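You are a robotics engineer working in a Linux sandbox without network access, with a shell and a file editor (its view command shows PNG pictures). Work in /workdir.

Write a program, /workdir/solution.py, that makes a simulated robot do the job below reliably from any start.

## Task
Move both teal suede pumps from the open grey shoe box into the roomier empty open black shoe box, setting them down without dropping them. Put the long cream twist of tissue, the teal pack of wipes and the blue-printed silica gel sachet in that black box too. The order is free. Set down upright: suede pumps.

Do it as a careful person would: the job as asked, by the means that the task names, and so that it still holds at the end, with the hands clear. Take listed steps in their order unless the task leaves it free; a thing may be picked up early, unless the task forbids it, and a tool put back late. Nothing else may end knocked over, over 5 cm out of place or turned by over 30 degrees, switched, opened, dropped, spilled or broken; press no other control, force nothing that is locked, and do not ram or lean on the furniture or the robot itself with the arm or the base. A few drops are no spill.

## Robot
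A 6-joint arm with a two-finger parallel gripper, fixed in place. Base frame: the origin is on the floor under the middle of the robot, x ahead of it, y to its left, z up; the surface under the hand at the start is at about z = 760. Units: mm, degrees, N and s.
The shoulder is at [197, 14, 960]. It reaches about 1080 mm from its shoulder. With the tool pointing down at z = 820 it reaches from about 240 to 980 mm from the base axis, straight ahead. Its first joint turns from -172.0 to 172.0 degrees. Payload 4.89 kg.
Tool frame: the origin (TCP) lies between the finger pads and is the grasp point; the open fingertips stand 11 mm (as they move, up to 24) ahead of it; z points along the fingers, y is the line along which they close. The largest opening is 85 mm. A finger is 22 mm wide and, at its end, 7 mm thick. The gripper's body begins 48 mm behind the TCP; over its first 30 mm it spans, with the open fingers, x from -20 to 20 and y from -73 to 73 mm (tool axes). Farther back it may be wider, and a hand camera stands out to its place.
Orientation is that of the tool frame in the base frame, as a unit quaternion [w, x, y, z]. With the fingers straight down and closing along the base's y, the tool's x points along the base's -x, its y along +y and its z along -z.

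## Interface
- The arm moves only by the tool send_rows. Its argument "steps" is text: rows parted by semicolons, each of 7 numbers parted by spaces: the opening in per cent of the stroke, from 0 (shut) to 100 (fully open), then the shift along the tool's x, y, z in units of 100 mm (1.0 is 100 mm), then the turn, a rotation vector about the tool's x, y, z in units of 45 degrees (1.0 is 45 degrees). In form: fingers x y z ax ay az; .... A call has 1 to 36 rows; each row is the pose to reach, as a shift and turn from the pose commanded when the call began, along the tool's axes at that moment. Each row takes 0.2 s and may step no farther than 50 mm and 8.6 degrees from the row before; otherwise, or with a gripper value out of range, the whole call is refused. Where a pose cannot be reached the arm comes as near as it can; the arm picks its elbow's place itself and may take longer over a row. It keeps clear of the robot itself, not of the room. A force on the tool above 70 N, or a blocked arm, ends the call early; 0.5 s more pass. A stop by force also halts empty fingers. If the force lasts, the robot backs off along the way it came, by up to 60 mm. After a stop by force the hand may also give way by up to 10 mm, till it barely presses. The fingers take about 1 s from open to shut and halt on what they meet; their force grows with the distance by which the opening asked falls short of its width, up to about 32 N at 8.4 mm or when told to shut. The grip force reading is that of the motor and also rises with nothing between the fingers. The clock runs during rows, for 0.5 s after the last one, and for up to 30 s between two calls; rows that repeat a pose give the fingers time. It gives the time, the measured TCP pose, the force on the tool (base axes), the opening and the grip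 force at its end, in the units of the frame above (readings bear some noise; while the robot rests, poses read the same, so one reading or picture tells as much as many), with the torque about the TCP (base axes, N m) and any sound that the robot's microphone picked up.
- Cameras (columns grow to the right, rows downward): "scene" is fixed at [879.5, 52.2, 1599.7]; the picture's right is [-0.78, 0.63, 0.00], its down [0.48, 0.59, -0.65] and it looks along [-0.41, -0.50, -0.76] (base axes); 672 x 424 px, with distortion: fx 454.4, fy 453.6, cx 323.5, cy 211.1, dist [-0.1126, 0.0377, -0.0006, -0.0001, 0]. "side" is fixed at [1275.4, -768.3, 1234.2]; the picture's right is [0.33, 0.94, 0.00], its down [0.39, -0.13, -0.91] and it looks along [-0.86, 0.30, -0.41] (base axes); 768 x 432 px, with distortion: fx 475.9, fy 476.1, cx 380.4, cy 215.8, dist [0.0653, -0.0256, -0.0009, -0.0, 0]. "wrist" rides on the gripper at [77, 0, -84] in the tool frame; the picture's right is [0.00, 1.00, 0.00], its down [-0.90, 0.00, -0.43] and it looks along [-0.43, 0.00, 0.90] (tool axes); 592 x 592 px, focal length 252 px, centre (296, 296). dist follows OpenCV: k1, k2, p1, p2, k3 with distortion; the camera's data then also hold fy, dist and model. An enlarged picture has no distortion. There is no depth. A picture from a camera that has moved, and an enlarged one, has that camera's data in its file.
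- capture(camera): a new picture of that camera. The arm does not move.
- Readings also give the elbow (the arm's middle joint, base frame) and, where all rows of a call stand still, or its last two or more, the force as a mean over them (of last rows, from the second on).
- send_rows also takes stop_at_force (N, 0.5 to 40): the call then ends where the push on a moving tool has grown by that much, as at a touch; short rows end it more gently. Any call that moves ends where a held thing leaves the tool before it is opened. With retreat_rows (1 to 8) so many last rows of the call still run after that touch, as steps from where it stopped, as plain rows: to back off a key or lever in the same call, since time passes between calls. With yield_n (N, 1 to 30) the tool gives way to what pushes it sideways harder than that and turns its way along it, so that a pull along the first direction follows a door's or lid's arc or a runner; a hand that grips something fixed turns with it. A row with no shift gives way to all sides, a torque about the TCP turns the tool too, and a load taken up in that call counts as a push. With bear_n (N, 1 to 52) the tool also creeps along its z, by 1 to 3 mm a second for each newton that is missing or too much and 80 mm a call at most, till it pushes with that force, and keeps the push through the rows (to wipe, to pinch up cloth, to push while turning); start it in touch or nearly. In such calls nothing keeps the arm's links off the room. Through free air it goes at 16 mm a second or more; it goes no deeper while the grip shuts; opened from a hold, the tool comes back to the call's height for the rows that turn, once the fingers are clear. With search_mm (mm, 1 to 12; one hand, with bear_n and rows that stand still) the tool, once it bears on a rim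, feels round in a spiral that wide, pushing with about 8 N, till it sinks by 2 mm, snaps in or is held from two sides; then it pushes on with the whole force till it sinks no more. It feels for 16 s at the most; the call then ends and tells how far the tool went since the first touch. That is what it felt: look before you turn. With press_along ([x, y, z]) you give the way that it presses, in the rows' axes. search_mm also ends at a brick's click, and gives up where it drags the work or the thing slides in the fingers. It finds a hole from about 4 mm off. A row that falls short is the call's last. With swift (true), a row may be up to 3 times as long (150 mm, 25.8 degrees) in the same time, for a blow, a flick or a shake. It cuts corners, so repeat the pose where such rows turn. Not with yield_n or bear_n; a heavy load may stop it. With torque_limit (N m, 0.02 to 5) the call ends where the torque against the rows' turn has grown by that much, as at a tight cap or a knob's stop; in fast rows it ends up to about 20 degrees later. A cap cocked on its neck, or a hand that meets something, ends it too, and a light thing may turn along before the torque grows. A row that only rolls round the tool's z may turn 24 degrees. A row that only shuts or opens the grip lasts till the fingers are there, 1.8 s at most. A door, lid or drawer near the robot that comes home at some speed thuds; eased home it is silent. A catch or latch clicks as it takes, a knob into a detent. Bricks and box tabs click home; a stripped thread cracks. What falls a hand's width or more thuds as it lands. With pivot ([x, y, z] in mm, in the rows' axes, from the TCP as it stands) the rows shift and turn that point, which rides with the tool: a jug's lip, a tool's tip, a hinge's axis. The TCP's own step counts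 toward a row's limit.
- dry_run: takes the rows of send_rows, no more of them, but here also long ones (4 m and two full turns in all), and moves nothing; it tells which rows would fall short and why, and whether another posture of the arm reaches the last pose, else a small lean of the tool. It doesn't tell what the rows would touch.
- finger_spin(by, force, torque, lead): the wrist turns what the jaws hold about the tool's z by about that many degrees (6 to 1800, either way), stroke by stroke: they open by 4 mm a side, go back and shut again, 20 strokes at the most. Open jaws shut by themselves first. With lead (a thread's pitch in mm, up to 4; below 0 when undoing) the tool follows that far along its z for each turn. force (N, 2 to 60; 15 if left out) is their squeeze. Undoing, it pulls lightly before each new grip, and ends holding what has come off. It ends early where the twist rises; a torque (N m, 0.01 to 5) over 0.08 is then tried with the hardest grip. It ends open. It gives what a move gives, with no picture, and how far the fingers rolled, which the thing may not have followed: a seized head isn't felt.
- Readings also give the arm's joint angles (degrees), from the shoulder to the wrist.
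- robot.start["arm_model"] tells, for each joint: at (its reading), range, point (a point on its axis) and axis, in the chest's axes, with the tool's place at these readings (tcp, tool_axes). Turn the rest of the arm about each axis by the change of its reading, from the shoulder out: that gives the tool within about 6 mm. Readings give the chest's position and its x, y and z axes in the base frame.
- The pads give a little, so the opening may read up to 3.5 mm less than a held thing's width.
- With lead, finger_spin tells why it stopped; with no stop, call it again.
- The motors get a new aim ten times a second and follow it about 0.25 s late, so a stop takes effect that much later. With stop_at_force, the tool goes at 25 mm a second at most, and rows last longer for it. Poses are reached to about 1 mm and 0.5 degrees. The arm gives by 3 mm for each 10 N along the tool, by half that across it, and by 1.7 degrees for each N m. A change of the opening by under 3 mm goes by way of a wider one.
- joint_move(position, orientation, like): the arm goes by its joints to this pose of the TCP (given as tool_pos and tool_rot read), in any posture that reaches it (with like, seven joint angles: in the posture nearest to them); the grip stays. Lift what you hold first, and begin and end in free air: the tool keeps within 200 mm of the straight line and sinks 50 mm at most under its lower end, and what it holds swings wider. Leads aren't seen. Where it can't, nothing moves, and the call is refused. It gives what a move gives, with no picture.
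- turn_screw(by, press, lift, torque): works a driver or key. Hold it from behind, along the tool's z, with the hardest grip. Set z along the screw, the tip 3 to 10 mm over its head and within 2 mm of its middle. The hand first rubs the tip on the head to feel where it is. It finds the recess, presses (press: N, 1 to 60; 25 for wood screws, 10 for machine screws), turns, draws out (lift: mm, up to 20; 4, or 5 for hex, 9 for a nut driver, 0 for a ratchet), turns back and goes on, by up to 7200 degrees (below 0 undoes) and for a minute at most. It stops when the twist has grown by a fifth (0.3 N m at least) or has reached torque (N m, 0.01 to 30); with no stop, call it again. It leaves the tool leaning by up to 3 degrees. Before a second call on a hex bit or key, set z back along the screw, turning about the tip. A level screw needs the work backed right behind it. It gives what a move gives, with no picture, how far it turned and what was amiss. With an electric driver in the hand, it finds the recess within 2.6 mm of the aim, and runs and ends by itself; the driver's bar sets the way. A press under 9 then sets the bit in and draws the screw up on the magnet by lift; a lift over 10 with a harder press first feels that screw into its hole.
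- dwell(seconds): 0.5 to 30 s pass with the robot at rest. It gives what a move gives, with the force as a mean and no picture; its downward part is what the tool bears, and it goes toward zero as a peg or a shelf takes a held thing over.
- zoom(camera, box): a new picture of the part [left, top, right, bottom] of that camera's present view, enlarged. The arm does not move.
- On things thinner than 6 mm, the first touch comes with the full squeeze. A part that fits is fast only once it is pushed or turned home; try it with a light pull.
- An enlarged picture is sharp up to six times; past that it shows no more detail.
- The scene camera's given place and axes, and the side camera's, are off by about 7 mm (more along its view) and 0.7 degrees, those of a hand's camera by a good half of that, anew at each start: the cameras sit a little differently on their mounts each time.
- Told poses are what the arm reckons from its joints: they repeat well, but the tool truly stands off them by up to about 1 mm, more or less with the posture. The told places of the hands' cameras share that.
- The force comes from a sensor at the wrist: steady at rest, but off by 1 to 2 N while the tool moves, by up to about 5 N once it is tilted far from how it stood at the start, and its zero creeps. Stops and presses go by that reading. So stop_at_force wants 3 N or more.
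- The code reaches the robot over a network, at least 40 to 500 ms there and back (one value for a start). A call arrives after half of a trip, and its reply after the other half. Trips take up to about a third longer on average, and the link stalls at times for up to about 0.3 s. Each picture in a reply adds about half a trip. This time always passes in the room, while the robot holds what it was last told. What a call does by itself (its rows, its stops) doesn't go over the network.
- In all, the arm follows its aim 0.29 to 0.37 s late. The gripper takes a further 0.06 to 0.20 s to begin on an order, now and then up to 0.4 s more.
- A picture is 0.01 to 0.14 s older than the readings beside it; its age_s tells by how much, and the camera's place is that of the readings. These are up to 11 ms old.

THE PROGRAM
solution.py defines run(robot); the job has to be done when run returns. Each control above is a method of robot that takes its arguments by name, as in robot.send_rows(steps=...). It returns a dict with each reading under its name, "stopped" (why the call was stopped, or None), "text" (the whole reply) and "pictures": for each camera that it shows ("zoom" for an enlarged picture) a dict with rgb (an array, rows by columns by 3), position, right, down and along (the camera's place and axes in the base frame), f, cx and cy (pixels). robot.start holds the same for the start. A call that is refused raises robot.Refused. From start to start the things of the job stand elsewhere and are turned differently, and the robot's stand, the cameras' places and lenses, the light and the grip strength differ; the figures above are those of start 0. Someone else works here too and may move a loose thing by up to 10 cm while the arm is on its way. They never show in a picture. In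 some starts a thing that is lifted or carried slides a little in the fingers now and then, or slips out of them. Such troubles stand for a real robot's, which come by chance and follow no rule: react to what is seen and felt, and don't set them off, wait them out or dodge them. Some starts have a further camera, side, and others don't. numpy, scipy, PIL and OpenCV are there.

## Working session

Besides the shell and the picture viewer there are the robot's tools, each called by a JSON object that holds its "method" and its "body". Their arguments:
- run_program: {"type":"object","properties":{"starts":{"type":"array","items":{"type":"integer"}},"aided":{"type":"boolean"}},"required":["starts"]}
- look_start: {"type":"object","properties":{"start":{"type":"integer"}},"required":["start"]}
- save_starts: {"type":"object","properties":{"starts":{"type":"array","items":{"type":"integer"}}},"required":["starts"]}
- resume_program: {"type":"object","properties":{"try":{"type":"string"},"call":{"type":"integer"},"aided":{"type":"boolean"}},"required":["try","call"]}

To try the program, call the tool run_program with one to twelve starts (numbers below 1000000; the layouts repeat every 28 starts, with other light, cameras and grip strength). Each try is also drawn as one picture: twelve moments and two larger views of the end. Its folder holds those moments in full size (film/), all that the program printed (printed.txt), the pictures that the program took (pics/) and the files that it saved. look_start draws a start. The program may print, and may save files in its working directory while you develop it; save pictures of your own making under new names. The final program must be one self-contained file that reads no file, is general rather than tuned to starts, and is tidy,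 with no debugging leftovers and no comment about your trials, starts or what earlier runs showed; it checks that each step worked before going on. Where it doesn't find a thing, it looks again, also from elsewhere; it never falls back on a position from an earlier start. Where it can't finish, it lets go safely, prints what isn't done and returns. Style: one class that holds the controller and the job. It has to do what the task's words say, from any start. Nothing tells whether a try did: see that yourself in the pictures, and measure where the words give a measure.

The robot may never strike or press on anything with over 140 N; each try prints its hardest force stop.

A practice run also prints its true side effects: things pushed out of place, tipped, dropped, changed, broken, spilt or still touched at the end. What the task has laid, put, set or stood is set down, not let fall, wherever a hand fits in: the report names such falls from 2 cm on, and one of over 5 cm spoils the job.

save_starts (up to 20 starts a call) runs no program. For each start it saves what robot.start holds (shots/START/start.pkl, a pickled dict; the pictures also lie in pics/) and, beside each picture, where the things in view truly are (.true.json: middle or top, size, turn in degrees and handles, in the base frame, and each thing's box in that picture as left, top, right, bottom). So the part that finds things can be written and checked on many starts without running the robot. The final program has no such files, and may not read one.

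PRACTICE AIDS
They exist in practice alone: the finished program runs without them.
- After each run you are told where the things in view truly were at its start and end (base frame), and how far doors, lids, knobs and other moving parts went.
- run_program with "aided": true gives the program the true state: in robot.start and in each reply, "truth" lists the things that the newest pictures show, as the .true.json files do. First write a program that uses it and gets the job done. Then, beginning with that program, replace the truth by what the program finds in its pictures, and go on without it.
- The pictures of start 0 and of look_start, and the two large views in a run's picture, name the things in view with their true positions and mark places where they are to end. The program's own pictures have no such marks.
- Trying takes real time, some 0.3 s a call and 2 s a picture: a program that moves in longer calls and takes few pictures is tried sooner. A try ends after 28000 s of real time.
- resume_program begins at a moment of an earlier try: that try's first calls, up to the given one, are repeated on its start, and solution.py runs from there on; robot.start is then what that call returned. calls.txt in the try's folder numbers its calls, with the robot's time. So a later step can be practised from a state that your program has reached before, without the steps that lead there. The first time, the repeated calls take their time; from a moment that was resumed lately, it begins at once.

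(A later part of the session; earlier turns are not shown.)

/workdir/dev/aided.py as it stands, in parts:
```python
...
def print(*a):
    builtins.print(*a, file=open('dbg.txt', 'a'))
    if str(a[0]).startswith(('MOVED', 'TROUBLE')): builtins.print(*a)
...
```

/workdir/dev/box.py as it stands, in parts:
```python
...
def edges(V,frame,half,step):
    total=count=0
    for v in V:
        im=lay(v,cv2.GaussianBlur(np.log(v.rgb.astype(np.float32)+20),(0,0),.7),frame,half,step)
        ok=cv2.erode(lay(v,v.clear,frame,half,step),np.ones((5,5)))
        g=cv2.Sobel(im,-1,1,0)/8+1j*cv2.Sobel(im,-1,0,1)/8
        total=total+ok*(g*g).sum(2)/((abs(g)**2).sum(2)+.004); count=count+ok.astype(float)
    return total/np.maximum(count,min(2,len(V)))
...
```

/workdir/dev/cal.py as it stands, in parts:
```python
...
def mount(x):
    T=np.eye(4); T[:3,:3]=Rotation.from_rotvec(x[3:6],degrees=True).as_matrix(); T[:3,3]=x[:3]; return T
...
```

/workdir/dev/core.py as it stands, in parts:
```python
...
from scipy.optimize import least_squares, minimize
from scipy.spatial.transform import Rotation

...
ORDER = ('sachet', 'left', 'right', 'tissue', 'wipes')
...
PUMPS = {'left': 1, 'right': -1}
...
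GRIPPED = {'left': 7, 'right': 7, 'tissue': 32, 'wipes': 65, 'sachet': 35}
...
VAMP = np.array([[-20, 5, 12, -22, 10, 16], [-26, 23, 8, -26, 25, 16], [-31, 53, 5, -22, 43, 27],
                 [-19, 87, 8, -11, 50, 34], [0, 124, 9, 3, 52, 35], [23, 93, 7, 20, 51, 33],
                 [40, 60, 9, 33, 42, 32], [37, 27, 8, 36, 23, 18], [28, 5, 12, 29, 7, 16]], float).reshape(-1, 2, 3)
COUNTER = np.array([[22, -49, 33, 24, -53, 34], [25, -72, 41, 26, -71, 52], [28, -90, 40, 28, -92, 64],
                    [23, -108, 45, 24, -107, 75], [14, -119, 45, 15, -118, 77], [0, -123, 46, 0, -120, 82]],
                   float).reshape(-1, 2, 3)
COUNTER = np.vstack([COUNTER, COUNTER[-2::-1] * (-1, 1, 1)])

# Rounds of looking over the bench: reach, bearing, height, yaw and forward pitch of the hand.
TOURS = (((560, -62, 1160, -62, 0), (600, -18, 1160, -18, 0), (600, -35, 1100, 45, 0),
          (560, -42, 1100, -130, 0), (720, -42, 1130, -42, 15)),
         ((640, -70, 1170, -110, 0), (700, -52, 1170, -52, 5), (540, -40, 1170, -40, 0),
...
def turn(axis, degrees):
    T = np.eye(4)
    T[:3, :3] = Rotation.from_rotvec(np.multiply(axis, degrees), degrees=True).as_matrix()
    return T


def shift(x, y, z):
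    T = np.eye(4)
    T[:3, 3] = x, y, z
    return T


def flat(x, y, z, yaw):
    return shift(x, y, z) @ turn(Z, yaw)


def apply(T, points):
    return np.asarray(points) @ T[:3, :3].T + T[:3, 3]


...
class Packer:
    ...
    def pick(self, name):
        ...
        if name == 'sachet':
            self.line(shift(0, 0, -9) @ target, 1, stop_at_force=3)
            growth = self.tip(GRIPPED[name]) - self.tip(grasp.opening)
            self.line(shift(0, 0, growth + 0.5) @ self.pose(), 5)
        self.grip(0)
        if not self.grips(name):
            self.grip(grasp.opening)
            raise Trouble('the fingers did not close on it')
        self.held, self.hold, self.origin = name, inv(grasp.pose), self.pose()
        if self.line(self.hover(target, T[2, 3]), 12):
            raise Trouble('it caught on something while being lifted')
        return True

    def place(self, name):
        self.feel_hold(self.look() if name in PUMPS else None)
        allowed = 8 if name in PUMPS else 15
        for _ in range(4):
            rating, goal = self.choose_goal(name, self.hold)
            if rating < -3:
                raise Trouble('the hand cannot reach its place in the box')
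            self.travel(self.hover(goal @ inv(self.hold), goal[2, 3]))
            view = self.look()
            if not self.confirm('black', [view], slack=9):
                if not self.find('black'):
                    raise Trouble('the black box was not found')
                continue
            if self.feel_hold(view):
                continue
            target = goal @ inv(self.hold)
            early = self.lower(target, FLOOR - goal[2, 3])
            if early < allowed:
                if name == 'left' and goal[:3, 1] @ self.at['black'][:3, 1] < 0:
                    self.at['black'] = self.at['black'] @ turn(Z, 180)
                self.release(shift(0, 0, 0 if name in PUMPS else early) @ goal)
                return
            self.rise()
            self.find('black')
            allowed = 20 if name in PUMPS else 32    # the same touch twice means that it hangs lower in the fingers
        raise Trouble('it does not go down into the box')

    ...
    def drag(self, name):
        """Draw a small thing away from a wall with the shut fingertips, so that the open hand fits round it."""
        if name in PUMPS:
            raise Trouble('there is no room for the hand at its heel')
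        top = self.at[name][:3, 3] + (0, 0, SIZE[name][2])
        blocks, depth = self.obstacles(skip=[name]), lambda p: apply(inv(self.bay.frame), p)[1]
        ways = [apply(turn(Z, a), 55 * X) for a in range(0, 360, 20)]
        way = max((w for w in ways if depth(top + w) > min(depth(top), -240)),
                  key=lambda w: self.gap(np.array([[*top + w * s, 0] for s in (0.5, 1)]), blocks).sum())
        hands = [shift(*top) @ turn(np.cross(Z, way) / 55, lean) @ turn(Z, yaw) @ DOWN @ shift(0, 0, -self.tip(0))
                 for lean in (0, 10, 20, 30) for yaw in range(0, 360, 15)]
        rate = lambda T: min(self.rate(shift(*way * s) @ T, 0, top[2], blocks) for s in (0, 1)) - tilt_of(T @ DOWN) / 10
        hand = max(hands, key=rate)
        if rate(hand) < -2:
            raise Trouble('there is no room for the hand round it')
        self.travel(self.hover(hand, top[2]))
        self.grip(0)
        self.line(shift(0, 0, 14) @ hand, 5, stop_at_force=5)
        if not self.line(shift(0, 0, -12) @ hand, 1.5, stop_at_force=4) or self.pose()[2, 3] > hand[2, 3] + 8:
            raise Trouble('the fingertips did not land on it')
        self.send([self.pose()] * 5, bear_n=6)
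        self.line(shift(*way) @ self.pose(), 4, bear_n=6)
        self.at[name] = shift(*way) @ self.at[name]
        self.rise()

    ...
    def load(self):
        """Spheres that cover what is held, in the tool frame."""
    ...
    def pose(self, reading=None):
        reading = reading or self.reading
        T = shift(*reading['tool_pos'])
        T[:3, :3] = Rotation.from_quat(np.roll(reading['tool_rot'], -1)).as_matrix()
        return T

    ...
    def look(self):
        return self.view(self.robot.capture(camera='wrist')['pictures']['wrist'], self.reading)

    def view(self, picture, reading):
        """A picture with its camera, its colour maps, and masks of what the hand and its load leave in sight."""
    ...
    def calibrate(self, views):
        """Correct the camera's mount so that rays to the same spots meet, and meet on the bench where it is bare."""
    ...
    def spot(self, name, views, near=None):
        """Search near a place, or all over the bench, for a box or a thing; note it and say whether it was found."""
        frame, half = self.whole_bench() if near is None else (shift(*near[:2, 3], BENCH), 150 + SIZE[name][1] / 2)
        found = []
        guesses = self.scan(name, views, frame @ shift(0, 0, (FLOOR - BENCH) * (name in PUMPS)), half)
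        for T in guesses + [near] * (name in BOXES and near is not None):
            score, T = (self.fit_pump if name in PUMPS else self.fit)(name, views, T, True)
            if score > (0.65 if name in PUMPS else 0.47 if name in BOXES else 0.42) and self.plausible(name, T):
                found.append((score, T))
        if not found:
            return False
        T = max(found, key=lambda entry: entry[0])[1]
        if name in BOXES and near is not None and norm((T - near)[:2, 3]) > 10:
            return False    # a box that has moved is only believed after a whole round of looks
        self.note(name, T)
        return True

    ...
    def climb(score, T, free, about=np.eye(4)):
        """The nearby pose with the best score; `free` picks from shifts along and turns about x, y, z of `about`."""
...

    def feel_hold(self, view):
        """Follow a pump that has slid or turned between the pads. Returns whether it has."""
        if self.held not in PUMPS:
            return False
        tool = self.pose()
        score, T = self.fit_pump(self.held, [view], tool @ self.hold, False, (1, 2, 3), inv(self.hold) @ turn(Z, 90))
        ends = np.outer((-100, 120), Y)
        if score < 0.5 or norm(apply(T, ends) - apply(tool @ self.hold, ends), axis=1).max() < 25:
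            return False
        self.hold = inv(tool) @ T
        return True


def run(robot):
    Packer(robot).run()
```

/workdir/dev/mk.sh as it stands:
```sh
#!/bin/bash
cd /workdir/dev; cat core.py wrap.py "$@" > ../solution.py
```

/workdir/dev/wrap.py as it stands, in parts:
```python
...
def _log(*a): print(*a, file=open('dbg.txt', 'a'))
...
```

View /workdir/dev/t.png

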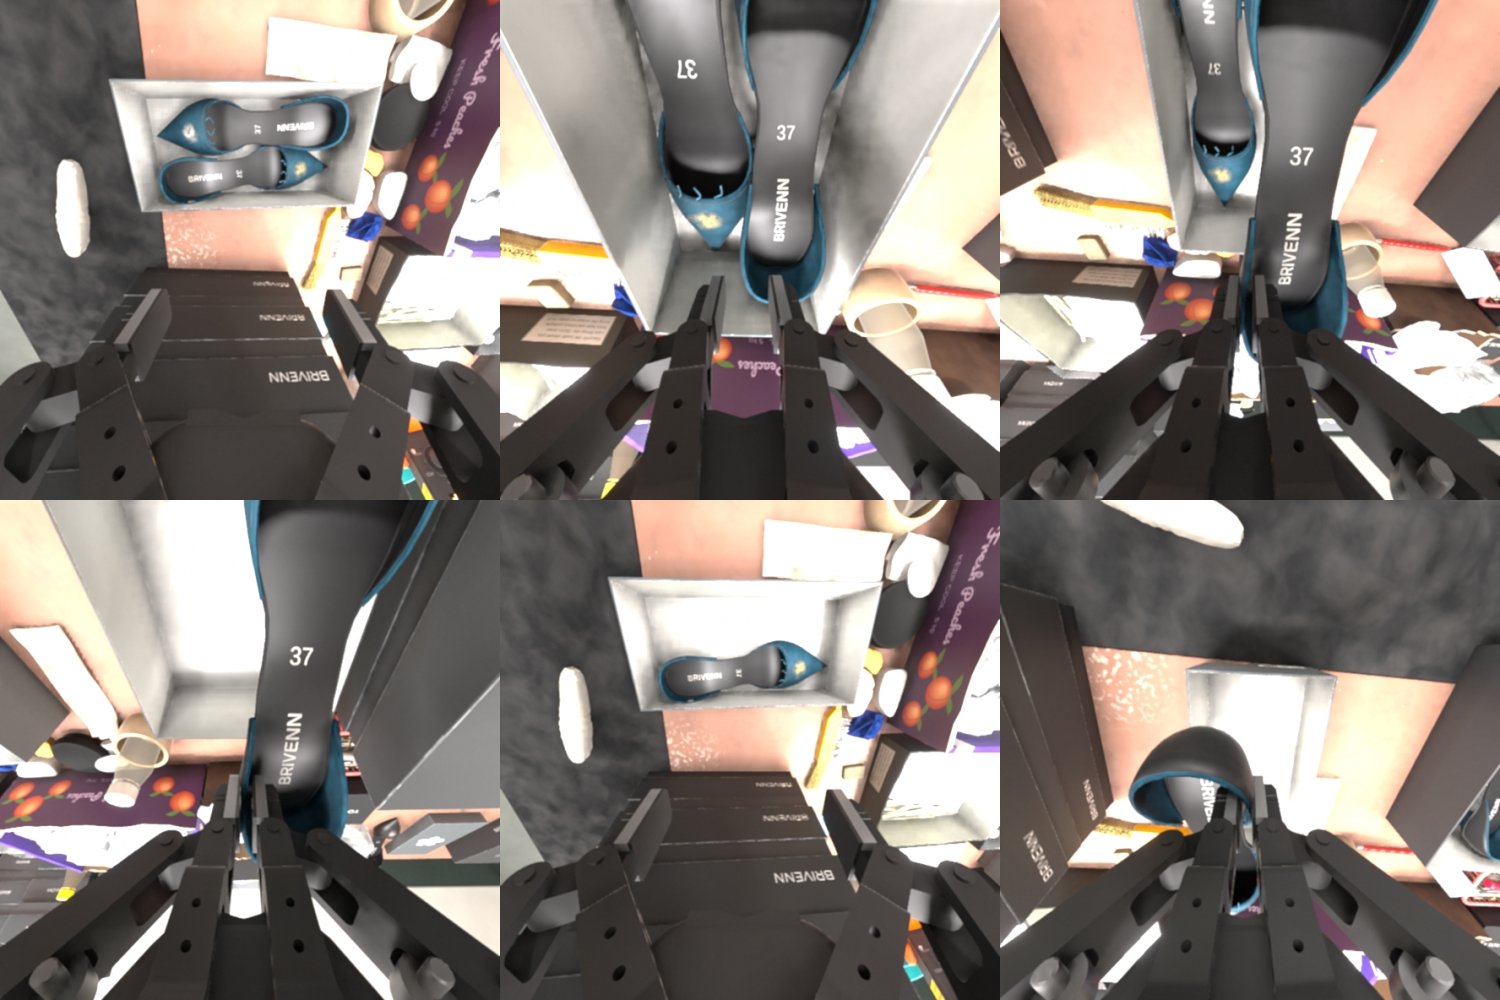

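```bash
cd /workdir/dev && python - <<'E'
s=open('core.py').read()
def rep(a,b):
    global s
    assert s.count(a)==1,(s.count(a),a)
    s=s.replace(a,b)
rep("from scipy.spatial.transform import Rotation","from scipy.spatial import cKDTree\nfrom scipy.spatial.transform import Rotation")
rep("""COUNTER = np.vstack([COUNTER, COUNTER[-2::-1] * (-1, 1, 1)])
""","""COUNTER = np.vstack([COUNTER, COUNTER[-2::-1] * (-1, 1, 1)])
# Its insole, as pairs of points on the two edges.
INSOLE = np.array([[-18, -112, 45, 18, -112, 45], [-25, -72, 41, 25, -72, 41], [-20, -45, 32, 21, -45, 32],
                   [-20, 5, 12, 28, 5, 12], [-29, 45, 6, 38, 45, 6]], float).reshape(-1, 2, 3)
""")
i=s.index("    def feel_hold("); j=s.index("def run(robot):")
s=s[:i]+'''    def texture(self, view):
        """Teal and fine detail, which stay the same on a held pump while light and background change."""
        green = view.maps['edge'][..., 1]
        detail = np.tanh(4 * (cv2.GaussianBlur(green, (0, 0), 1.5) - cv2.GaussianBlur(green, (0, 0), 5)))
        return cv2.GaussianBlur(np.dstack([view.maps['teal'], detail, np.float32(view.past_fingers)]), (0, 0), 1.5)

    def memorise(self, view):
        """Keep the look of a pump that has just been gripped, as points on it with their texture."""
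        camera = inv(view.pose) @ self.pose() @ self.hold
        skin = np.vstack([ndimage.zoom(part, (8, 6, 1), order=1).reshape(-1, 3) for part in (VAMP, COUNTER, INSOLE)])
        skin = apply(camera, skin * (PUMPS[self.held], 1, 1))
        skin = skin[skin[:, 2] > 20]
        rows, columns = 3 * np.array(np.nonzero(view.past_fingers[::3, ::3]))
        rays = np.c_[columns, rows, np.ones(len(rows))] @ inv(view.K).T
        off, nearest = cKDTree(skin / skin[:, 2:]).query(rays)
        points = rays * skin[nearest, 2:]
        on = off * points[:, 2] < 4
        self.memory = apply(inv(camera), points[on]), self.texture(view)[rows, columns][on, :2]

    def feel_hold(self, view):
        """Follow a pump that has slid or turned between the pads. Returns whether it has."""
        (points, wanted), texture = self.memory, self.texture(view)
        camera = inv(view.pose) @ self.pose()

        def likeness(hold):
            pixels = apply(camera @ hold, points) @ view.K.T
            pixels = np.float32(pixels[None, :, :2] / np.maximum(pixels[:, 2:], 20))
            seen = cv2.remap(texture, pixels, None, cv2.INTER_LINEAR)[0]
            weight = seen[:, 2:] + 1e-6
            a, b = (v - (v * weight).sum(0) / weight.sum() for v in (wanted, seen[:, :2]))
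            match = (a * b * weight).sum(0) / np.sqrt((a * a * weight).sum(0) * (b * b * weight).sum(0) + 1e-6)
            return match.mean() * weight.mean() ** 0.25

        pads = inv(self.hold) @ turn(Z, 90)
        guesses = [shift(x, 0, z) @ turn(Y, pitch) @ self.hold
                   for x in range(-12, 13, 4) for z in range(0, 19, 6) for pitch in range(-32, 33, 4)]
        guesses = [self.hold] + sorted(guesses, key=likeness)[-3:]
        hold = max((self.climb(likeness, guess, (1, 2, 3), pads) for guess in guesses), key=likeness)
        self.dbg = likeness(self.hold), likeness(hold), hold
        ends = np.outer((-120, 120), Y)
        if likeness(hold) < max(0.5, likeness(self.hold) + 0.1) or norm(apply(hold, ends) - apply(self.hold, ends), axis=1).max() < 6:
            return False
        self.hold = hold
        return True


'''+s[j:]
rep("""        self.held, self.hold, self.origin = name, inv(grasp.pose), self.pose()
""","""        self.held, self.hold, self.origin = name, inv(grasp.pose), self.pose()
        if name in PUMPS:
            self.memorise(self.look())
""")
rep("""        self.feel_hold(self.look() if name in PUMPS else None)
""","""        if name in PUMPS:
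            self.feel_hold(self.look())
""")
rep("""            if self.feel_hold(view):""","""            if name in PUMPS and self.feel_hold(view):""")
rep("""(0.65 if name in PUMPS""","""(0.55 if name in PUMPS""")
open('core.py','w').write(s)
E
cat > hold1.py <<'E'
import sys; from data import *
import core; from core import *
def reading(T,w): return dict(tool_pos=T[:3,3],tool_rot=np.roll(Rotation.from_matrix(T[:3,:3]).as_quat(),1),grip_width=w)
def trueT(t,n):
    p,yaw,tr=t[n]; return flat(*p,yaw)@shift(-5.5*PUMPS.get(n,0),0,0)
import os
for run in RUNS[::int(sys.argv[1])]:
    L=load(run); raw=pickle.load(open(run+'/log.pkl','rb')); P=Packer(SimpleNamespace(start=raw[0][2]))
    if os.path.exists(run+'/mount.npy'): P.mount=np.load(run+'/mount.npy')
    else: P.calibrate([P.view(e['pic'],reading(e['T'],85)) for e in L[:6]]); np.save(run+'/mount.npy',P.mount)
    k=-1; out=[]
    for e in L[8:]:
        k+=e['tag']=='over'; n=ORDER[max(k,0)]; tr=e['truth']
        if n not in PUMPS or e['tag'] not in('shut','up','arrived'): continue
        if e['tag']=='shut': hold=inv(e['T'])@trueT(tr,n); out.append('| flip' if inv(hold)[1,0]<0 else '| toe ')
        P.held,P.hold=n,hold; P.reading=reading(e['T'],GRIPPED[n]); v=P.view(e['pic'],P.reading)
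        if e['tag']=='shut': P.memorise(v); continue
        t=time.time(); r=P.feel_hold(v); a,b,h=P.dbg; D=h@inv(hold)
        out.append('%.2f %.2f x%+.1f z%+.1f p%+.1f t%d %s'%(a,b,D[0,3],D[2,3],np.degrees(np.arcsin(D[0,2])),tr[n][2]['tilt'],'!' if r else ' '))
    print('%3d'%num(run),*out,'%.1fs'%(time.time()-t))
E
python hold1.py 1
```

```text
  1 | toe  0.52 0.77 x+0.7 z+2.6 p-1.5 t3 ! 0.29 0.61 x-0.8 z+5.7 p-2.2 t4 ! | toe  0.80 0.83 x-0.5 z-0.5 p-0.4 t1   0.65 0.65 x-0.3 z-0.3 p+0.5 t1   1.0s
  2 | toe  0.49 0.82 x+0.8 z+3.1 p-1.3 t3 ! 0.29 0.63 x-0.2 z+7.1 p-1.0 t4 ! | flip 0.80 0.80 x+0.2 z-0.6 p+0.1 t1   0.69 0.73 x+1.0 z-2.7 p-1.1 t2   0.3s
  3 | toe  0.57 0.76 x+1.1 z+1.7 p-2.2 t3 ! 0.38 0.72 x+0.8 z+3.5 p-2.4 t4 ! | flip 0.70 0.70 x+0.7 z-0.9 p+0.2 t2   0.67 0.67 x+0.5 z-1.0 p+0.3 t1   0.3s
  7 | toe  0.55 0.77 x+1.3 z+1.9 p-1.8 t3 ! 0.42 0.72 x+1.1 z+2.7 p-2.2 t3 ! | flip 0.66 0.70 x+1.2 z-1.2 p+0.8 t1   0.64 0.69 x-2.3 z+7.1 p-7.5 t1   0.3s
  9 | toe  0.56 0.77 x+1.6 z+2.5 p-1.6 t3 ! 0.47 0.70 x+1.2 z+4.3 p-0.9 t3 ! | flip 0.64 0.65 x+0.3 z+0.3 p-0.3 t1   0.59 0.61 x+0.4 z+0.8 p-0.6 t1   0.2s
 12 | toe  0.34 0.75 x+1.7 z+3.2 p-2.2 t3 ! 0.25 0.73 x+0.8 z+4.3 p-2.0 t3 ! | flip 0.77 0.79 x+0.5 z+0.2 p-0.1 t1   0.75 0.77 x-0.0 z+1.0 p-0.3 t1   0.2s
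 14 | toe  0.57 0.77 x+1.0 z+1.9 p-1.2 t3 ! 0.51 0.74 x+0.4 z+2.4 p-1.3 t3 ! | flip 0.69 0.70 x+1.0 z-1.1 p+0.2 t1   0.72 0.72 x+0.1 z+0.3 p+0.5 t1   0.2s
 26 | toe  0.50 0.82 x+1.0 z+2.3 p-1.7 t2 ! 0.49 0.77 x+0.5 z+2.7 p-1.1 t3 ! | flip 0.72 0.72 x-0.0 z+0.1 p+0.0 t2   0.70 0.72 x-1.3 z+1.5 p-0.2 t1   0.2s
100 | toe  0.50 0.77 x+1.0 z+2.5 p-1.6 t3 ! 0.45 0.76 x+0.5 z+3.5 p-1.7 t3 ! | flip 0.66 0.69 x+1.2 z-1.4 p+0.2 t1   0.67 0.69 x+0.6 z-0.3 p+0.3 t1   0.3s
101 | toe  0.58 0.81 x+1.0 z+2.1 p-1.4 t3 ! 0.51 0.73 x+1.0 z+2.2 p-1.4 t3 ! | flip 0.72 0.75 x+1.3 z-1.0 p-0.4 t1   0.72 0.73 x+1.0 z-1.1 p+0.0 t1   0.2s
102 | toe  0.42 0.76 x+1.0 z+2.9 p-1.7 t3 ! 0.29 0.60 x+0.2 z+4.0 p-2.7 t3 ! | toe  0.84 0.85 x+0.6 z+0.7 p-0.2 t1   0.73 0.76 x+1.8 z-1.9 p-0.6 t1   0.8s
103 | toe  0.57 0.80 x+0.7 z+2.6 p-1.4 t3 ! 0.54 0.79 x+0.6 z+2.1 p-1.6 t3 ! | flip 0.66 0.73 x+1.9 z-1.8 p+0.1 t1   0.64 0.72 x+1.8 z-1.6 p+0.8 t1   0.2s
104 | toe  0.75 0.83 x+0.3 z+0.9 p-0.9 t2   0.62 0.79 x+0.4 z+2.1 p-1.0 t2   | flip 0.69 0.71 x+0.9 z-1.9 p+0.5 t1   0.67 0.67 x+0.5 z-0.9 p+0.4 t1   0.3s
105 | toe  0.41 0.77 x+1.5 z+3.9 p-1.6 t3 ! 0.43 0.79 x+1.0 z+3.6 p-1.2 t3 ! | flip 0.63 0.71 x+2.0 z-1.3 p-0.3 t1   0.64 0.70 x+1.5 z-0.4 p-0.5 t1   0.3s
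106 | toe  0.53 0.75 x+1.1 z+1.8 p-2.0 t3 ! 0.31 0.68 x+1.1 z+4.8 p-1.8 t3 ! | flip 0.74 0.77 x+1.7 z-2.5 p+0.2 t1   0.74 0.75 x+0.5 z-0.9 p+0.4 t1   0.2s
107 | toe  0.59 0.79 x+1.2 z+1.8 p-1.5 t3 ! 0.51 0.77 x+0.2 z+3.2 p-1.0 t2 ! | flip 0.77 0.77 x-0.0 z-0.2 p+0.0 t1   0.74 0.75 x+0.0 z+0.6 p+0.2 t1   0.2s
109 | toe  0.59 0.79 x+0.9 z+2.9 p-1.6 t3 ! 0.42 0.69 x-0.2 z+5.1 p-1.9 t3 ! | flip 0.62 0.66 x+1.1 z-1.8 p+0.5 t1   0.61 0.66 x-1.9 z+7.9 p-9.5 t1   0.3s
111 | toe  0.54 0.80 x+0.8 z+2.2 p-1.7 t3 ! 0.44 0.76 x+0.4 z+3.0 p-2.0 t3 ! | flip 0.72 0.72 x+0.1 z-0.4 p+0.1 t2   0.67 0.69 x-2.2 z+4.5 p-1.0 t1   0.2s
120 | toe  0.59 0.83 x+1.2 z+1.8 p-1.7 t3 ! 0.29 0.70 x+1.9 z+4.2 p-2.8 t4 ! | flip 0.69 0.71 x+1.1 z-0.8 p-0.1 t1   0.67 0.68 x+1.4 z-1.9 p+0.1 t1   0.2s
122 | toe  0.27 0.59 x+2.6 z+5.0 p-5.4 t4 ! 0.18 0.55 x+1.5 z+6.1 p-7.6 t4 ! | flip 0.74 0.75 x-0.0 z+0.8 p-0.2 t1   0.71 0.74 x-1.4 z+4.0 p-3.5 t1   0.3s
```

```bash
cd /workdir/dev && python - <<'E'
s=open('core.py').read()
def rep(a,b):
    global s
    assert s.count(a)==1,(s.count(a),a)
    s=s.replace(a,b)
rep("""        self.dbg = likeness(self.hold), likeness(hold), hold
        ends = np.outer((-120, 120), Y)
        if likeness(hold) < max(0.5, likeness(self.hold) + 0.1) or norm(apply(hold, ends) - apply(self.hold, ends), axis=1).max() < 6:
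            return False
""","""        self.dbg = likeness(self.hold), likeness(hold), hold @ inv(self.hold)
        toe = apply(inv(self.hold) @ hold, 120 * Y) - 120 * Y
        if likeness(hold) < max(0.45, likeness(self.hold) + 0.1) or abs(toe[1]) < 7 and abs(toe[2]) < 20:
            return False
""")
open('core.py','w').write(s)
w=open('wrap.py').read()
w+='''_feel = Packer.feel_hold
def _feel2(self, view):
    r = _feel(self, view); a, b, D = self.dbg
    msg = 'HOLD %s %.2f %.2f x%+.1f z%+.1f p%+.1f' % (self.held, a, b, D[0, 3], D[2, 3], np.degrees(np.arcsin(D[0, 2]))); _log(msg)
    if r or b < 0.5: print('T', msg, r)
    return r
Packer.feel_hold = _feel2
'''
open('wrap.py','w').write(w)
E
./mk.sh; python -c "print([n%28 for n in (31,36,39,43,44,45,47,49,50,53,55,57)])"
```

```text
[3, 8, 11, 15, 16, 17, 19, 21, 22, 25, 27, 1]
```

{"method": "run_program", "body": {"starts": [31,36,39,43,44,45,47,49,50,53,55,57]}}

```text
start 31: the program ran to its end; ended at 277 s after 103 calls; force stops 0; side effects: none; picture: runs/014_start31/film.png
truly, at the start (base frame, mm): left suede pump middle [572.0, -597.0, 803.0], turned 52.0 degrees; black shoe box top [777.0, -354.0, 762.0], turned -137.0 degrees; right suede pump middle [542.0, -647.0, 803.0], turned -128.0 degrees; tissue twist middle [405.0, -286.0, 777.0], turned 15.0 degrees; leather pump box middle [777.0, -354.0, 809.0], turned -137.0 degrees; sealed wipes pack middle [503.0, -101.0, 773.0], turned 45.0 degrees; silica gel sachet middle [602.0, -233.0, 762.0], turned -85.0 degrees
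truly, at the end (base frame, mm): left suede pump middle [801.0, -330.0, 803.0], turned 44.0 degrees; black shoe box top [777.0, -354.0, 762.0], turned -137.0 degrees; right suede pump middle [749.0, -380.0, 803.0], turned -138.0 degrees; tissue twist middle [822.0, -350.0, 809.0], turned -55.0 degrees; leather pump box middle [777.0, -354.0, 809.0], turned -137.0 degrees; sealed wipes pack middle [760.0, -372.0, 801.0], turned 45.0 degrees; silica gel sachet middle [717.0, -349.0, 764.0], turned 43.0 degrees; bottle cap middle [813.0, -624.0, 877.0], turned -135.0 degrees; shoe box lid middle [923.0, -211.0, 909.0], turned -136.0 degrees; shoe box middle [923.0, -211.0, 893.0], turned -135.0 degrees; small bottle middle [813.0, -624.0, 821.0], turned -135.0 degrees; polishing rag middle [713.0, -610.0, 764.0], its own corners [[636.0, -571.0, 766.0], [675.0, -532.0, 766.0], [781.0, -649.0, 784.0], [747.0, -682.0, 772.0]], 34% lying open; pen middle [882.0, -538.0, 764.0], turned -137.0 degrees; shoe box lid middle [923.0, -208.0, 819.0], turned -136.0 degrees; tape roll middle [813.0, -624.0, 782.0], turned -135.0 degrees; hang tag middle [978.0, -479.0, 789.0], turned -178.0 degrees
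T HOLD left 0.25 0.67 x+2.6 z+4.8 p-6.6 True
Done: all five things lie in the black box and the pumps stand upright.

start 36: the program ran to its end; ended at 293 s after 103 calls; force stops 0; side effects: none; picture: runs/014_start36/film.png
truly, at the start (base frame, mm): left suede pump middle [607.0, -633.0, 803.0], turned 52.0 degrees; black shoe box top [813.0, -389.0, 762.0], turned -137.0 degrees; right suede pump middle [577.0, -682.0, 803.0], turned -128.0 degrees; tissue twist middle [280.0, -364.0, 777.0], turned -142.0 degrees; leather pump box middle [813.0, -389.0, 809.0], turned -137.0 degrees; sealed wipes pack middle [561.0, -242.0, 773.0], turned -38.0 degrees; silica gel sachet middle [566.0, -85.0, 762.0], turned 137.0 degrees
truly, at the end (base frame, mm): left suede pump middle [842.0, -364.0, 803.0], turned 41.0 degrees; black shoe box top [812.0, -388.0, 762.0], turned -137.0 degrees; right suede pump middle [785.0, -411.0, 803.0], turned -136.0 degrees; tissue twist middle [859.0, -388.0, 809.0], turned -56.0 degrees; leather pump box middle [812.0, -388.0, 809.0], turned -137.0 degrees; sealed wipes pack middle [795.0, -406.0, 801.0], turned 46.0 degrees; silica gel sachet middle [750.0, -382.0, 764.0], turned -137.0 degrees; bottle cap middle [849.0, -659.0, 877.0], turned -135.0 degrees; shoe box lid middle [959.0, -247.0, 909.0], turned -136.0 degrees; shoe box middle [958.0, -247.0, 893.0], turned -135.0 degrees; small bottle middle [849.0, -659.0, 821.0], turned -135.0 degrees; polishing rag middle [749.0, -645.0, 764.0], its own corners [[672.0, -606.0, 766.0], [710.0, -568.0, 766.0], [816.0, -684.0, 784.0], [783.0, -717.0, 772.0]], 34% lying open; pen middle [918.0, -573.0, 764.0], turned -137.0 degrees; shoe box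 lid middle [958.0, -244.0, 819.0], turned -136.0 degrees; tape roll middle [849.0, -659.0, 782.0], turned -135.0 degrees; hang tag middle [1013.0, -515.0, 789.0], turned -178.0 degrees
Done: all five things lie in the black box and the pumps stand upright.

start 39: the program ran to its end; ended at 292 s after 110 calls; force stops 0; side effects: none; picture: runs/014_start39/film.png
truly, at the start (base frame, mm): left suede pump middle [536.0, -633.0, 803.0], turned 52.0 degrees; black shoe box top [742.0, -389.0, 762.0], turned -137.0 degrees; right suede pump middle [506.0, -682.0, 803.0], turned -128.0 degrees; tissue twist middle [323.0, -466.0, 777.0], turned -171.0 degrees; leather pump box middle [742.0, -389.0, 809.0], turned -137.0 degrees; sealed wipes pack middle [537.0, -55.0, 773.0], turned 175.0 degrees; silica gel sachet middle [443.0, -384.0, 762.0], turned 25.0 degrees
truly, at the end (base frame, mm): left suede pump middle [772.0, -363.0, 803.0], turned 40.0 degrees; black shoe box top [742.0, -388.0, 762.0], turned -137.0 degrees; right suede pump middle [714.0, -414.0, 803.0], turned -138.0 degrees; tissue twist middle [789.0, -389.0, 810.0], turned -55.0 degrees; leather pump box middle [742.0, -388.0, 809.0], turned -137.0 degrees; sealed wipes pack middle [723.0, -407.0, 801.0], turned -137.0 degrees; silica gel sachet middle [680.0, -385.0, 764.0], turned 133.0 degrees; shoe box lid middle [888.0, -247.0, 909.0], turned -136.0 degrees; shoe box middle [888.0, -247.0, 893.0], turned -135.0 degrees; shoe box lid middle [887.0, -244.0, 819.0], turned -136.0 degrees; shoe box middle [887.0, -244.0, 804.0], turned -136.0 degrees; touch-up crayon middle [997.0, -451.0, 815.0], turned -147.0 degrees; shoe box lid middle [1027.0, -105.0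, 998.0], turned -135.0 degrees; empty size 38 shoe box middle [1027.0, -105.0, 983.0], turned -135.0 degrees; tag bundle middle [1009.0, -412.0, 785.0], turned -133.0 degrees; hang tag middle [943.0, -515.0, 789.0], turned -178.0 degrees
T pick ('wipes',) it was moved
Done: all five things lie in the black box and the pumps stand upright.

start 43: the program ran to its end; ended at 277 s after 103 calls; force stops 0; side effects: none; picture: runs/014_start43/film.png
truly, at the start (base frame, mm): left suede pump middle [572.0, -668.0, 803.0], turned 52.0 degrees; black shoe box top [777.0, -425.0, 762.0], turned -137.0 degrees; right suede pump middle [542.0, -718.0, 803.0], turned -128.0 degrees; tissue twist middle [285.0, -505.0, 777.0], turned 79.0 degrees; leather pump box middle [777.0, -425.0, 809.0], turned -137.0 degrees; sealed wipes pack middle [531.0, -327.0, 773.0], turned 125.0 degrees; silica gel sachet middle [655.0, -218.0, 762.0], turned -59.0 degrees
truly, at the end (base frame, mm): left suede pump middle [807.0, -400.0, 803.0], turned 40.0 degrees; black shoe box top [777.0, -424.0, 762.0], turned -137.0 degrees; right suede pump middle [750.0, -449.0, 803.0], turned -137.0 degrees; tissue twist middle [823.0, -425.0, 809.0], turned 125.0 degrees; leather pump box middle [777.0, -424.0, 809.0], turned -137.0 degrees; sealed wipes pack middle [758.0, -444.0, 801.0], turned -138.0 degrees; bottle cap middle [813.0, -694.0, 877.0], turned -135.0 degrees; shoe box lid middle [923.0, -282.0, 909.0], turned -136.0 degrees; shoe box middle [923.0, -282.0, 893.0], turned -135.0 degrees; small bottle middle [813.0, -694.0, 821.0], turned -135.0 degrees; polishing rag middle [713.0, -681.0, 764.0], its own corners [[636.0, -642.0, 766.0],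 [675.0, -603.0, 766.0], [781.0, -720.0, 784.0], [747.0, -752.0, 772.0]], 34% lying open; pen middle [882.0, -609.0, 764.0], turned -137.0 degrees; shoe box lid middle [923.0, -279.0, 819.0], turned -136.0 degrees; tape roll middle [813.0, -694.0, 782.0], turned -135.0 degrees; shoe box middle [559.0, -692.0, 809.0], turned -132.0 degrees; hang tag middle [978.0, -550.0, 789.0], turned -178.0 degrees
Done: all five things lie in the black box and the pumps stand upright.

start 44: the program ran to its end; ended at 291 s after 103 calls; force stops 0; side effects: none; picture: runs/014_start44/film.png
truly, at the start (base frame, mm): left suede pump middle [572.0, -668.0, 803.0], turned 52.0 degrees; black shoe box top [729.0, -487.0, 762.0], turned -140.0 degrees; right suede pump middle [542.0, -718.0, 803.0], turned -128.0 degrees; tissue twist middle [318.0, -509.0, 777.0], turned 92.0 degrees; leather pump box middle [729.0, -487.0, 809.0], turned -140.0 degrees; sealed wipes pack middle [651.0, -245.0, 773.0], turned -79.0 degrees; silica gel sachet middle [714.0, -161.0, 762.0], turned 61.0 degrees
truly, at the end (base frame, mm): left suede pump middle [761.0, -462.0, 803.0], turned 37.0 degrees; black shoe box top [729.0, -486.0, 762.0], turned -140.0 degrees; right suede pump middle [702.0, -509.0, 803.0], turned -139.0 degrees; tissue twist middle [777.0, -491.0, 810.0], turned 127.0 degrees; leather pump box middle [729.0, -486.0, 809.0], turned -140.0 degrees; sealed wipes pack middle [711.0, -504.0, 801.0], turned 43.0 degrees; silica gel sachet middle [668.0, -479.0, 764.0], turned 130.0 degrees; shoe box lid middle [923.0, -282.0, 909.0], turned -136.0 degrees; shoe box middle [923.0, -282.0, 893.0], turned -135.0 degrees; shoe box lid middle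 [923.0, -279.0, 819.0], turned -136.0 degrees; bottle cap middle [813.0, -694.0, 877.0], turned -135.0 degrees; shoe box middle [923.0, -279.0, 804.0], turned -136.0 degrees; touch-up crayon middle [1032.0, -486.0, 815.0], turned -147.0 degrees; hang tag middle [978.0, -550.0, 789.0], turned -178.0 degrees; pen middle [882.0, -609.0, 764.0], turned -137.0 degrees; small bottle middle [813.0, -694.0, 821.0], turned -135.0 degrees
Done: all five things lie in the black box and the pumps stand upright.

start 45: the program ran to its end; ended at 311 s after 111 calls; force stops 0; side effects: none; picture: runs/014_start45/film.png
truly, at the start (base frame, mm): left suede pump middle [572.0, -668.0, 803.0], turned 52.0 degrees; black shoe box top [740.0, -455.0, 762.0], turned -154.0 degrees; right suede pump middle [542.0, -718.0, 803.0], turned -128.0 degrees; tissue twist middle [283.0, -449.0, 777.0], turned -72.0 degrees; leather pump box middle [740.0, -455.0, 809.0], turned -154.0 degrees; sealed wipes pack middle [356.0, -294.0, 773.0], turned -45.0 degrees; silica gel sachet middle [616.0, -37.0, 762.0], turned -160.0 degrees
truly, at the end (base frame, mm): left suede pump middle [777.0, -439.0, 803.0], turned 24.0 degrees; black shoe box top [740.0, -454.0, 762.0], turned -154.0 degrees; right suede pump middle [710.0, -470.0, 803.0], turned -152.0 degrees; tissue twist middle [787.0, -470.0, 810.0], turned -65.0 degrees; leather pump box middle [740.0, -454.0, 809.0], turned -154.0 degrees; sealed wipes pack middle [716.0, -469.0, 801.0], turned 28.0 degrees; silica gel sachet middle [682.0, -432.0, 764.0], turned -64.0 degrees; shoe box lid middle [923.0, -282.0, 909.0], turned -136.0 degrees; shoe box middle [923.0, -282.0, 893.0], turned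 -135.0 degrees; shoe box lid middle [923.0, -279.0, 819.0], turned -136.0 degrees; shoe box middle [923.0, -279.0, 804.0], turned -136.0 degrees; bottle cap middle [813.0, -694.0, 877.0], turned -135.0 degrees; touch-up crayon middle [1032.0, -486.0, 815.0], turned -147.0 degrees; hang tag middle [978.0, -550.0, 789.0], turned -178.0 degrees; pen middle [882.0, -609.0, 764.0], turned -137.0 degrees; tag bundle middle [1044.0, -447.0, 785.0], turned -133.0 degrees
T pick ('wipes',) it was moved
Done: all five things lie in the black box and the pumps stand upright.

start 47: the program ran to its end; ended at 819 s after 323 calls; force stops 0; side effects: crayon was pushed out of place; spare was pushed out of place; spare lid was pushed out of place; hang tag was pushed out of place; picture: runs/014_start47/film.png
truly, at the start (base frame, mm): left suede pump middle [501.0, -668.0, 803.0], turned 52.0 degrees; black shoe box top [706.0, -436.0, 762.0], turned -133.0 degrees; right suede pump middle [471.0, -718.0, 803.0], turned -128.0 degrees; tissue twist middle [234.0, -401.0, 777.0], turned -49.0 degrees; leather pump box middle [706.0, -436.0, 809.0], turned -133.0 degrees; sealed wipes pack middle [378.0, -231.0, 773.0], turned 68.0 degrees; silica gel sachet middle [496.0, -69.0, 762.0], turned -5.0 degrees; shoe box middle [485.0, -694.0, 809.0], turned -131.0 degrees; shoe box lid middle [250.0, -874.0, 1088.0], turned -135.0 degrees; packed size 39 shoe box middle [249.0, -874.0, 1073.0], turned -135.0 degrees; shoe box lid middle [241.0, -880.0, 998.0], turned -135.0 degrees
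truly, at the end (base frame, mm): left suede pump middle [733.0, -408.0, 803.0], turned 45.0 degrees; black shoe box top [706.0, -434.0, 762.0], turned -133.0 degrees; right suede pump middle [680.0, -464.0, 803.0], turned -133.0 degrees; tissue twist middle [753.0, -433.0, 810.0], turned -53.0 degrees; leather pump box middle [706.0, -434.0, 809.0], turned -133.0 degrees; sealed wipes pack middle [691.0, -454.0, 801.0], turned 51.0 degrees; silica gel sachet middle [497.0, -71.0, 762.0], turned -6.0 degrees; bottle cap middle [743.0, -694.0, 877.0], turned -135.0 degrees; small bottle middle [743.0, -694.0, 821.0], turned -135.0 degrees; shoe box lid middle [930.0, -364.0, 909.0], turned -127.0 degrees; polishing rag middle [643.0, -681.0, 764.0], its own corners [[566.0, -642.0, 766.0], [604.0, -603.0, 766.0], [710.0, -720.0, 784.0], [677.0, -752.0, 772.0]], 34% lying open; pen middle [812.0, -609.0, 764.0], turned -137.0 degrees; tape roll middle [743.0, -694.0, 782.0], turned -135.0 degrees; shoe box middle [930.0, -363.0, 893.0], turned -127.0 degrees; shoe box lid middle [876.0, -316.0, 819.0], turned -127.0 degrees; shoe box middle [486.0, -694.0, 809.0], turned -131.0 degrees
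T place ('sachet',) it does not go down into the box
T place ('sachet',) it does not go down into the box
T place ('sachet',) it does not go down into the box
T place ('sachet',) it does not go down into the box
T place ('sachet',) it does not go down into the box
T place ('sachet',) it does not go down into the box
Not done: silica gel sachet (it does not go down into the box).

start 49: the program ran to its end; ended at 313 s after 103 calls; force stops 0; side effects: none; picture: runs/014_start49/film.png
truly, at the start (base frame, mm): left suede pump middle [607.0, -633.0, 803.0], turned 52.0 degrees; black shoe box top [813.0, -389.0, 762.0], turned -137.0 degrees; right suede pump middle [577.0, -682.0, 803.0], turned -128.0 degrees; tissue twist middle [264.0, -480.0, 777.0], turned -133.0 degrees; leather pump box middle [813.0, -389.0, 809.0], turned -137.0 degrees; sealed wipes pack middle [567.0, -259.0, 773.0], turned -141.0 degrees; silica gel sachet middle [747.0, -102.0, 762.0], turned -109.0 degrees
truly, at the end (base frame, mm): left suede pump middle [841.0, -365.0, 803.0], turned 41.0 degrees; black shoe box top [812.0, -389.0, 762.0], turned -137.0 degrees; right suede pump middle [783.0, -414.0, 803.0], turned -139.0 degrees; tissue twist middle [858.0, -389.0, 809.0], turned -56.0 degrees; leather pump box middle [812.0, -389.0, 809.0], turned -137.0 degrees; sealed wipes pack middle [793.0, -407.0, 801.0], turned -138.0 degrees; silica gel sachet middle [750.0, -384.0, 764.0], turned -47.0 degrees; bottle cap middle [849.0, -659.0, 877.0], turned -135.0 degrees; shoe box lid middle [959.0, -247.0, 909.0], turned -136.0 degrees; shoe box middle [958.0, -247.0, 893.0], turned -135.0 degrees; small bottle middle [849.0, -659.0, 821.0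], turned -135.0 degrees; polishing rag middle [749.0, -645.0, 764.0], its own corners [[672.0, -606.0, 766.0], [710.0, -568.0, 766.0], [816.0, -684.0, 784.0], [783.0, -717.0, 772.0]], 34% lying open; pen middle [918.0, -573.0, 764.0], turned -137.0 degrees; shoe box lid middle [958.0, -244.0, 819.0], turned -136.0 degrees; tape roll middle [849.0, -659.0, 782.0], turned -135.0 degrees; hang tag middle [1013.0, -515.0, 789.0], turned -178.0 degrees
Done: all five things lie in the black box and the pumps stand upright.

start 50: the program ran to its end; ended at 287 s after 103 calls; force stops 0; side effects: none; picture: runs/014_start50/film.png
truly, at the start (base frame, mm): left suede pump middle [607.0, -633.0, 803.0], turned 52.0 degrees; black shoe box top [813.0, -389.0, 762.0], turned -137.0 degrees; right suede pump middle [577.0, -682.0, 803.0], turned -128.0 degrees; tissue twist middle [270.0, -510.0, 777.0], turned -131.0 degrees; leather pump box middle [813.0, -389.0, 809.0], turned -137.0 degrees; sealed wipes pack middle [579.0, -271.0, 773.0], turned 50.0 degrees; silica gel sachet middle [769.0, -51.0, 762.0], turned 56.0 degrees
truly, at the end (base frame, mm): left suede pump middle [842.0, -363.0, 803.0], turned 39.0 degrees; black shoe box top [813.0, -388.0, 762.0], turned -137.0 degrees; right suede pump middle [785.0, -413.0, 803.0], turned -137.0 degrees; tissue twist middle [858.0, -388.0, 809.0], turned -60.0 degrees; leather pump box middle [813.0, -388.0, 809.0], turned -137.0 degrees; sealed wipes pack middle [795.0, -406.0, 801.0], turned 45.0 degrees; silica gel sachet middle [751.0, -384.0, 764.0], turned 133.0 degrees; bottle cap middle [849.0, -659.0, 877.0], turned -135.0 degrees; shoe box lid middle [959.0, -247.0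, 909.0], turned -136.0 degrees; shoe box middle [958.0, -247.0, 893.0], turned -135.0 degrees; small bottle middle [849.0, -659.0, 821.0], turned -135.0 degrees; polishing rag middle [749.0, -645.0, 764.0], its own corners [[672.0, -606.0, 766.0], [710.0, -568.0, 766.0], [816.0, -684.0, 784.0], [783.0, -717.0, 772.0]], 34% lying open; pen middle [918.0, -573.0, 764.0], turned -137.0 degrees; shoe box lid middle [958.0, -244.0, 819.0], turned -136.0 degrees; tape roll middle [849.0, -659.0, 782.0], turned -135.0 degrees; shoe box middle [593.0, -658.0, 809.0], turned -131.0 degrees
Done: all five things lie in the black box and the pumps stand upright.

start 53: the program ran to its end; ended at 309 s after 122 calls; force stops 0; side effects: none; picture: runs/014_start53/film.png
truly, at the start (base frame, mm): left suede pump middle [536.0, -633.0, 803.0], turned 52.0 degrees; black shoe box top [722.0, -401.0, 762.0], turned 51.0 degrees; right suede pump middle [506.0, -682.0, 803.0], turned -128.0 degrees; tissue twist middle [323.0, -338.0, 777.0], turned 89.0 degrees; leather pump box middle [722.0, -401.0, 809.0], turned 51.0 degrees; sealed wipes pack middle [476.0, -103.0, 773.0], turned 74.0 degrees; silica gel sachet middle [531.0, -237.0, 762.0], turned 8.0 degrees; shoe box lid middle [888.0, -247.0, 909.0], turned -136.0 degrees; shoe box middle [888.0, -247.0, 893.0], turned -135.0 degrees
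truly, at the end (base frame, mm): left suede pump middle [748.0, -371.0, 803.0], turned 49.0 degrees; black shoe box top [722.0, -399.0, 762.0], turned 51.0 degrees; right suede pump middle [697.0, -429.0, 803.0], turned -130.0 degrees; tissue twist middle [768.0, -393.0, 809.0], turned 130.0 degrees; leather pump box middle [722.0, -399.0, 809.0], turned 51.0 degrees; sealed wipes pack middle [708.0, -420.0, 801.0], turned 55.0 degrees; silica gel sachet middle [778.0, -401.0, 764.0], turned -39.0 degrees; bottle cap middle [778.0, -659.0, 877.0], turned -135.0 degrees; small bottle middle [778.0, -659.0, 821.0], turned -135.0 degrees; shoe box lid middle [891.0, -244.0, 909.0], turned -135.0 degrees; polishing rag middle [678.0, -645.0, 764.0], its own corners [[601.0, -606.0, 766.0], [639.0, -568.0, 766.0], [746.0, -684.0, 784.0], [712.0, -717.0, 772.0]], 34% lying open; tape roll middle [778.0, -659.0, 782.0], turned -135.0 degrees; pen middle [847.0, -573.0, 764.0], turned -137.0 degrees; shoe box middle [890.0, -244.0, 893.0], turned -135.0 degrees; shoe box middle [522.0, -658.0, 809.0], turned -132.0 degrees; shoe box lid middle [888.0, -244.0, 819.0], turned -136.0 degrees
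T pick ('wipes',) it was moved
Done: all five things lie in the black box and the pumps stand upright.

start 55: the program ran to its end; ended at 291 s after 103 calls; force stops 0; side effects: none; picture: runs/014_start55/film.png
truly, at the start (base frame, mm): left suede pump middle [572.0, -668.0, 803.0], turned 52.0 degrees; black shoe box top [710.0, -434.0, 762.0], turned 40.0 degrees; right suede pump middle [542.0, -718.0, 803.0], turned -128.0 degrees; tissue twist middle [308.0, -348.0, 777.0], turned 61.0 degrees; leather pump box middle [710.0, -434.0, 809.0], turned 40.0 degrees; sealed wipes pack middle [463.0, -249.0, 773.0], turned -63.0 degrees; silica gel sachet middle [715.0, -85.0, 762.0], turned 7.0 degrees
truly, at the end (base frame, mm): left suede pump middle [742.0, -410.0, 803.0], turned 38.0 degrees; black shoe box top [710.0, -434.0, 762.0], turned 40.0 degrees; right suede pump middle [681.0, -459.0, 803.0], turned -140.0 degrees; tissue twist middle [759.0, -440.0, 811.0], turned 126.0 degrees; leather pump box middle [710.0, -434.0, 809.0], turned 40.0 degrees; sealed wipes pack middle [691.0, -452.0, 801.0], turned 43.0 degrees; silica gel sachet middle [648.0, -427.0, 764.0], turned 130.0 degrees; shoe box lid middle [923.0, -282.0, 909.0], turned -136.0 degrees; shoe box middle [923.0, -282.0, 893.0], turned -135.0 degrees; shoe box lid middle [923.0, -279.0, 819.0], turned -136.0 degrees; shoe box middle [923.0, -279.0, 804.0], turned -136.0 degrees; bottle cap middle [813.0, -694.0, 877.0], turned -135.0 degrees; touch-up crayon middle [1032.0, -486.0, 815.0], turned -147.0 degrees; hang tag middle [978.0, -550.0, 789.0], turned -178.0 degrees; pen middle [882.0, -609.0, 764.0], turned -137.0 degrees; shoe box lid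 middle [1062.0, -141.0, 998.0], turned -135.0 degrees
Done: all five things lie in the black box and the pumps stand upright.

start 57: the program ran to its end; ended at 307 s after 111 calls; force stops 0; side effects: none; picture: runs/014_start57/film.png
truly, at the start (base frame, mm): left suede pump middle [537.0, -703.0, 803.0], turned 52.0 degrees; black shoe box top [634.0, -452.0, 762.0], turned -42.0 degrees; right suede pump middle [506.0, -753.0, 803.0], turned -128.0 degrees; tissue twist middle [194.0, -552.0, 777.0], turned -130.0 degrees; leather pump box middle [634.0, -452.0, 809.0], turned -42.0 degrees; sealed wipes pack middle [425.0, -382.0, 773.0], turned -99.0 degrees; silica gel sachet middle [636.0, -177.0, 762.0], turned 64.0 degrees; shoe box lid middle [285.0, -909.0, 1088.0], turned -135.0 degrees; packed size 39 shoe box middle [285.0, -910.0, 1073.0], turned -135.0 degrees; shoe box lid middle [276.0, -915.0, 998.0], turned -135.0 degrees
truly, at the end (base frame, mm): left suede pump middle [662.0, -477.0, 803.0], turned -42.0 degrees; black shoe box top [637.0, -451.0, 762.0], turned -41.0 degrees; right suede pump middle [608.0, -425.0, 803.0], turned 138.0 degrees; tissue twist middle [641.0, -497.0, 809.0], turned -140.0 degrees; leather pump box middle [637.0, -451.0, 809.0], turned -41.0 degrees; sealed wipes pack middle [616.0, -435.0, 801.0], turned -40.0 degrees; silica gel sachet middle [642.0, -396.0, 764.0], turned 138.0 degrees; bottle cap middle [778.0, -730.0, 877.0], turned -135.0 degrees; shoe box lid middle [888.0, -317.0, 909.0], turned -136.0 degrees; shoe box middle [888.0, -317.0, 893.0], turned -135.0 degrees; small bottle middle [778.0, -730.0, 821.0], turned -135.0 degrees; shoe box lid middle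 [888.0, -314.0, 819.0], turned -136.0 degrees; pen middle [847.0, -644.0, 764.0], turned -137.0 degrees; polishing rag middle [678.0, -716.0, 764.0], its own corners [[601.0, -677.0, 766.0], [639.0, -638.0, 766.0], [746.0, -755.0, 784.0], [712.0, -788.0, 772.0]], 34% lying open; tape roll middle [778.0, -730.0, 782.0], turned -135.0 degrees; hang tag middle [943.0, -585.0, 789.0], turned -178.0 degrees
T pick ('wipes',) it was moved
Done: all five things lie in the black box and the pumps stand upright.
```

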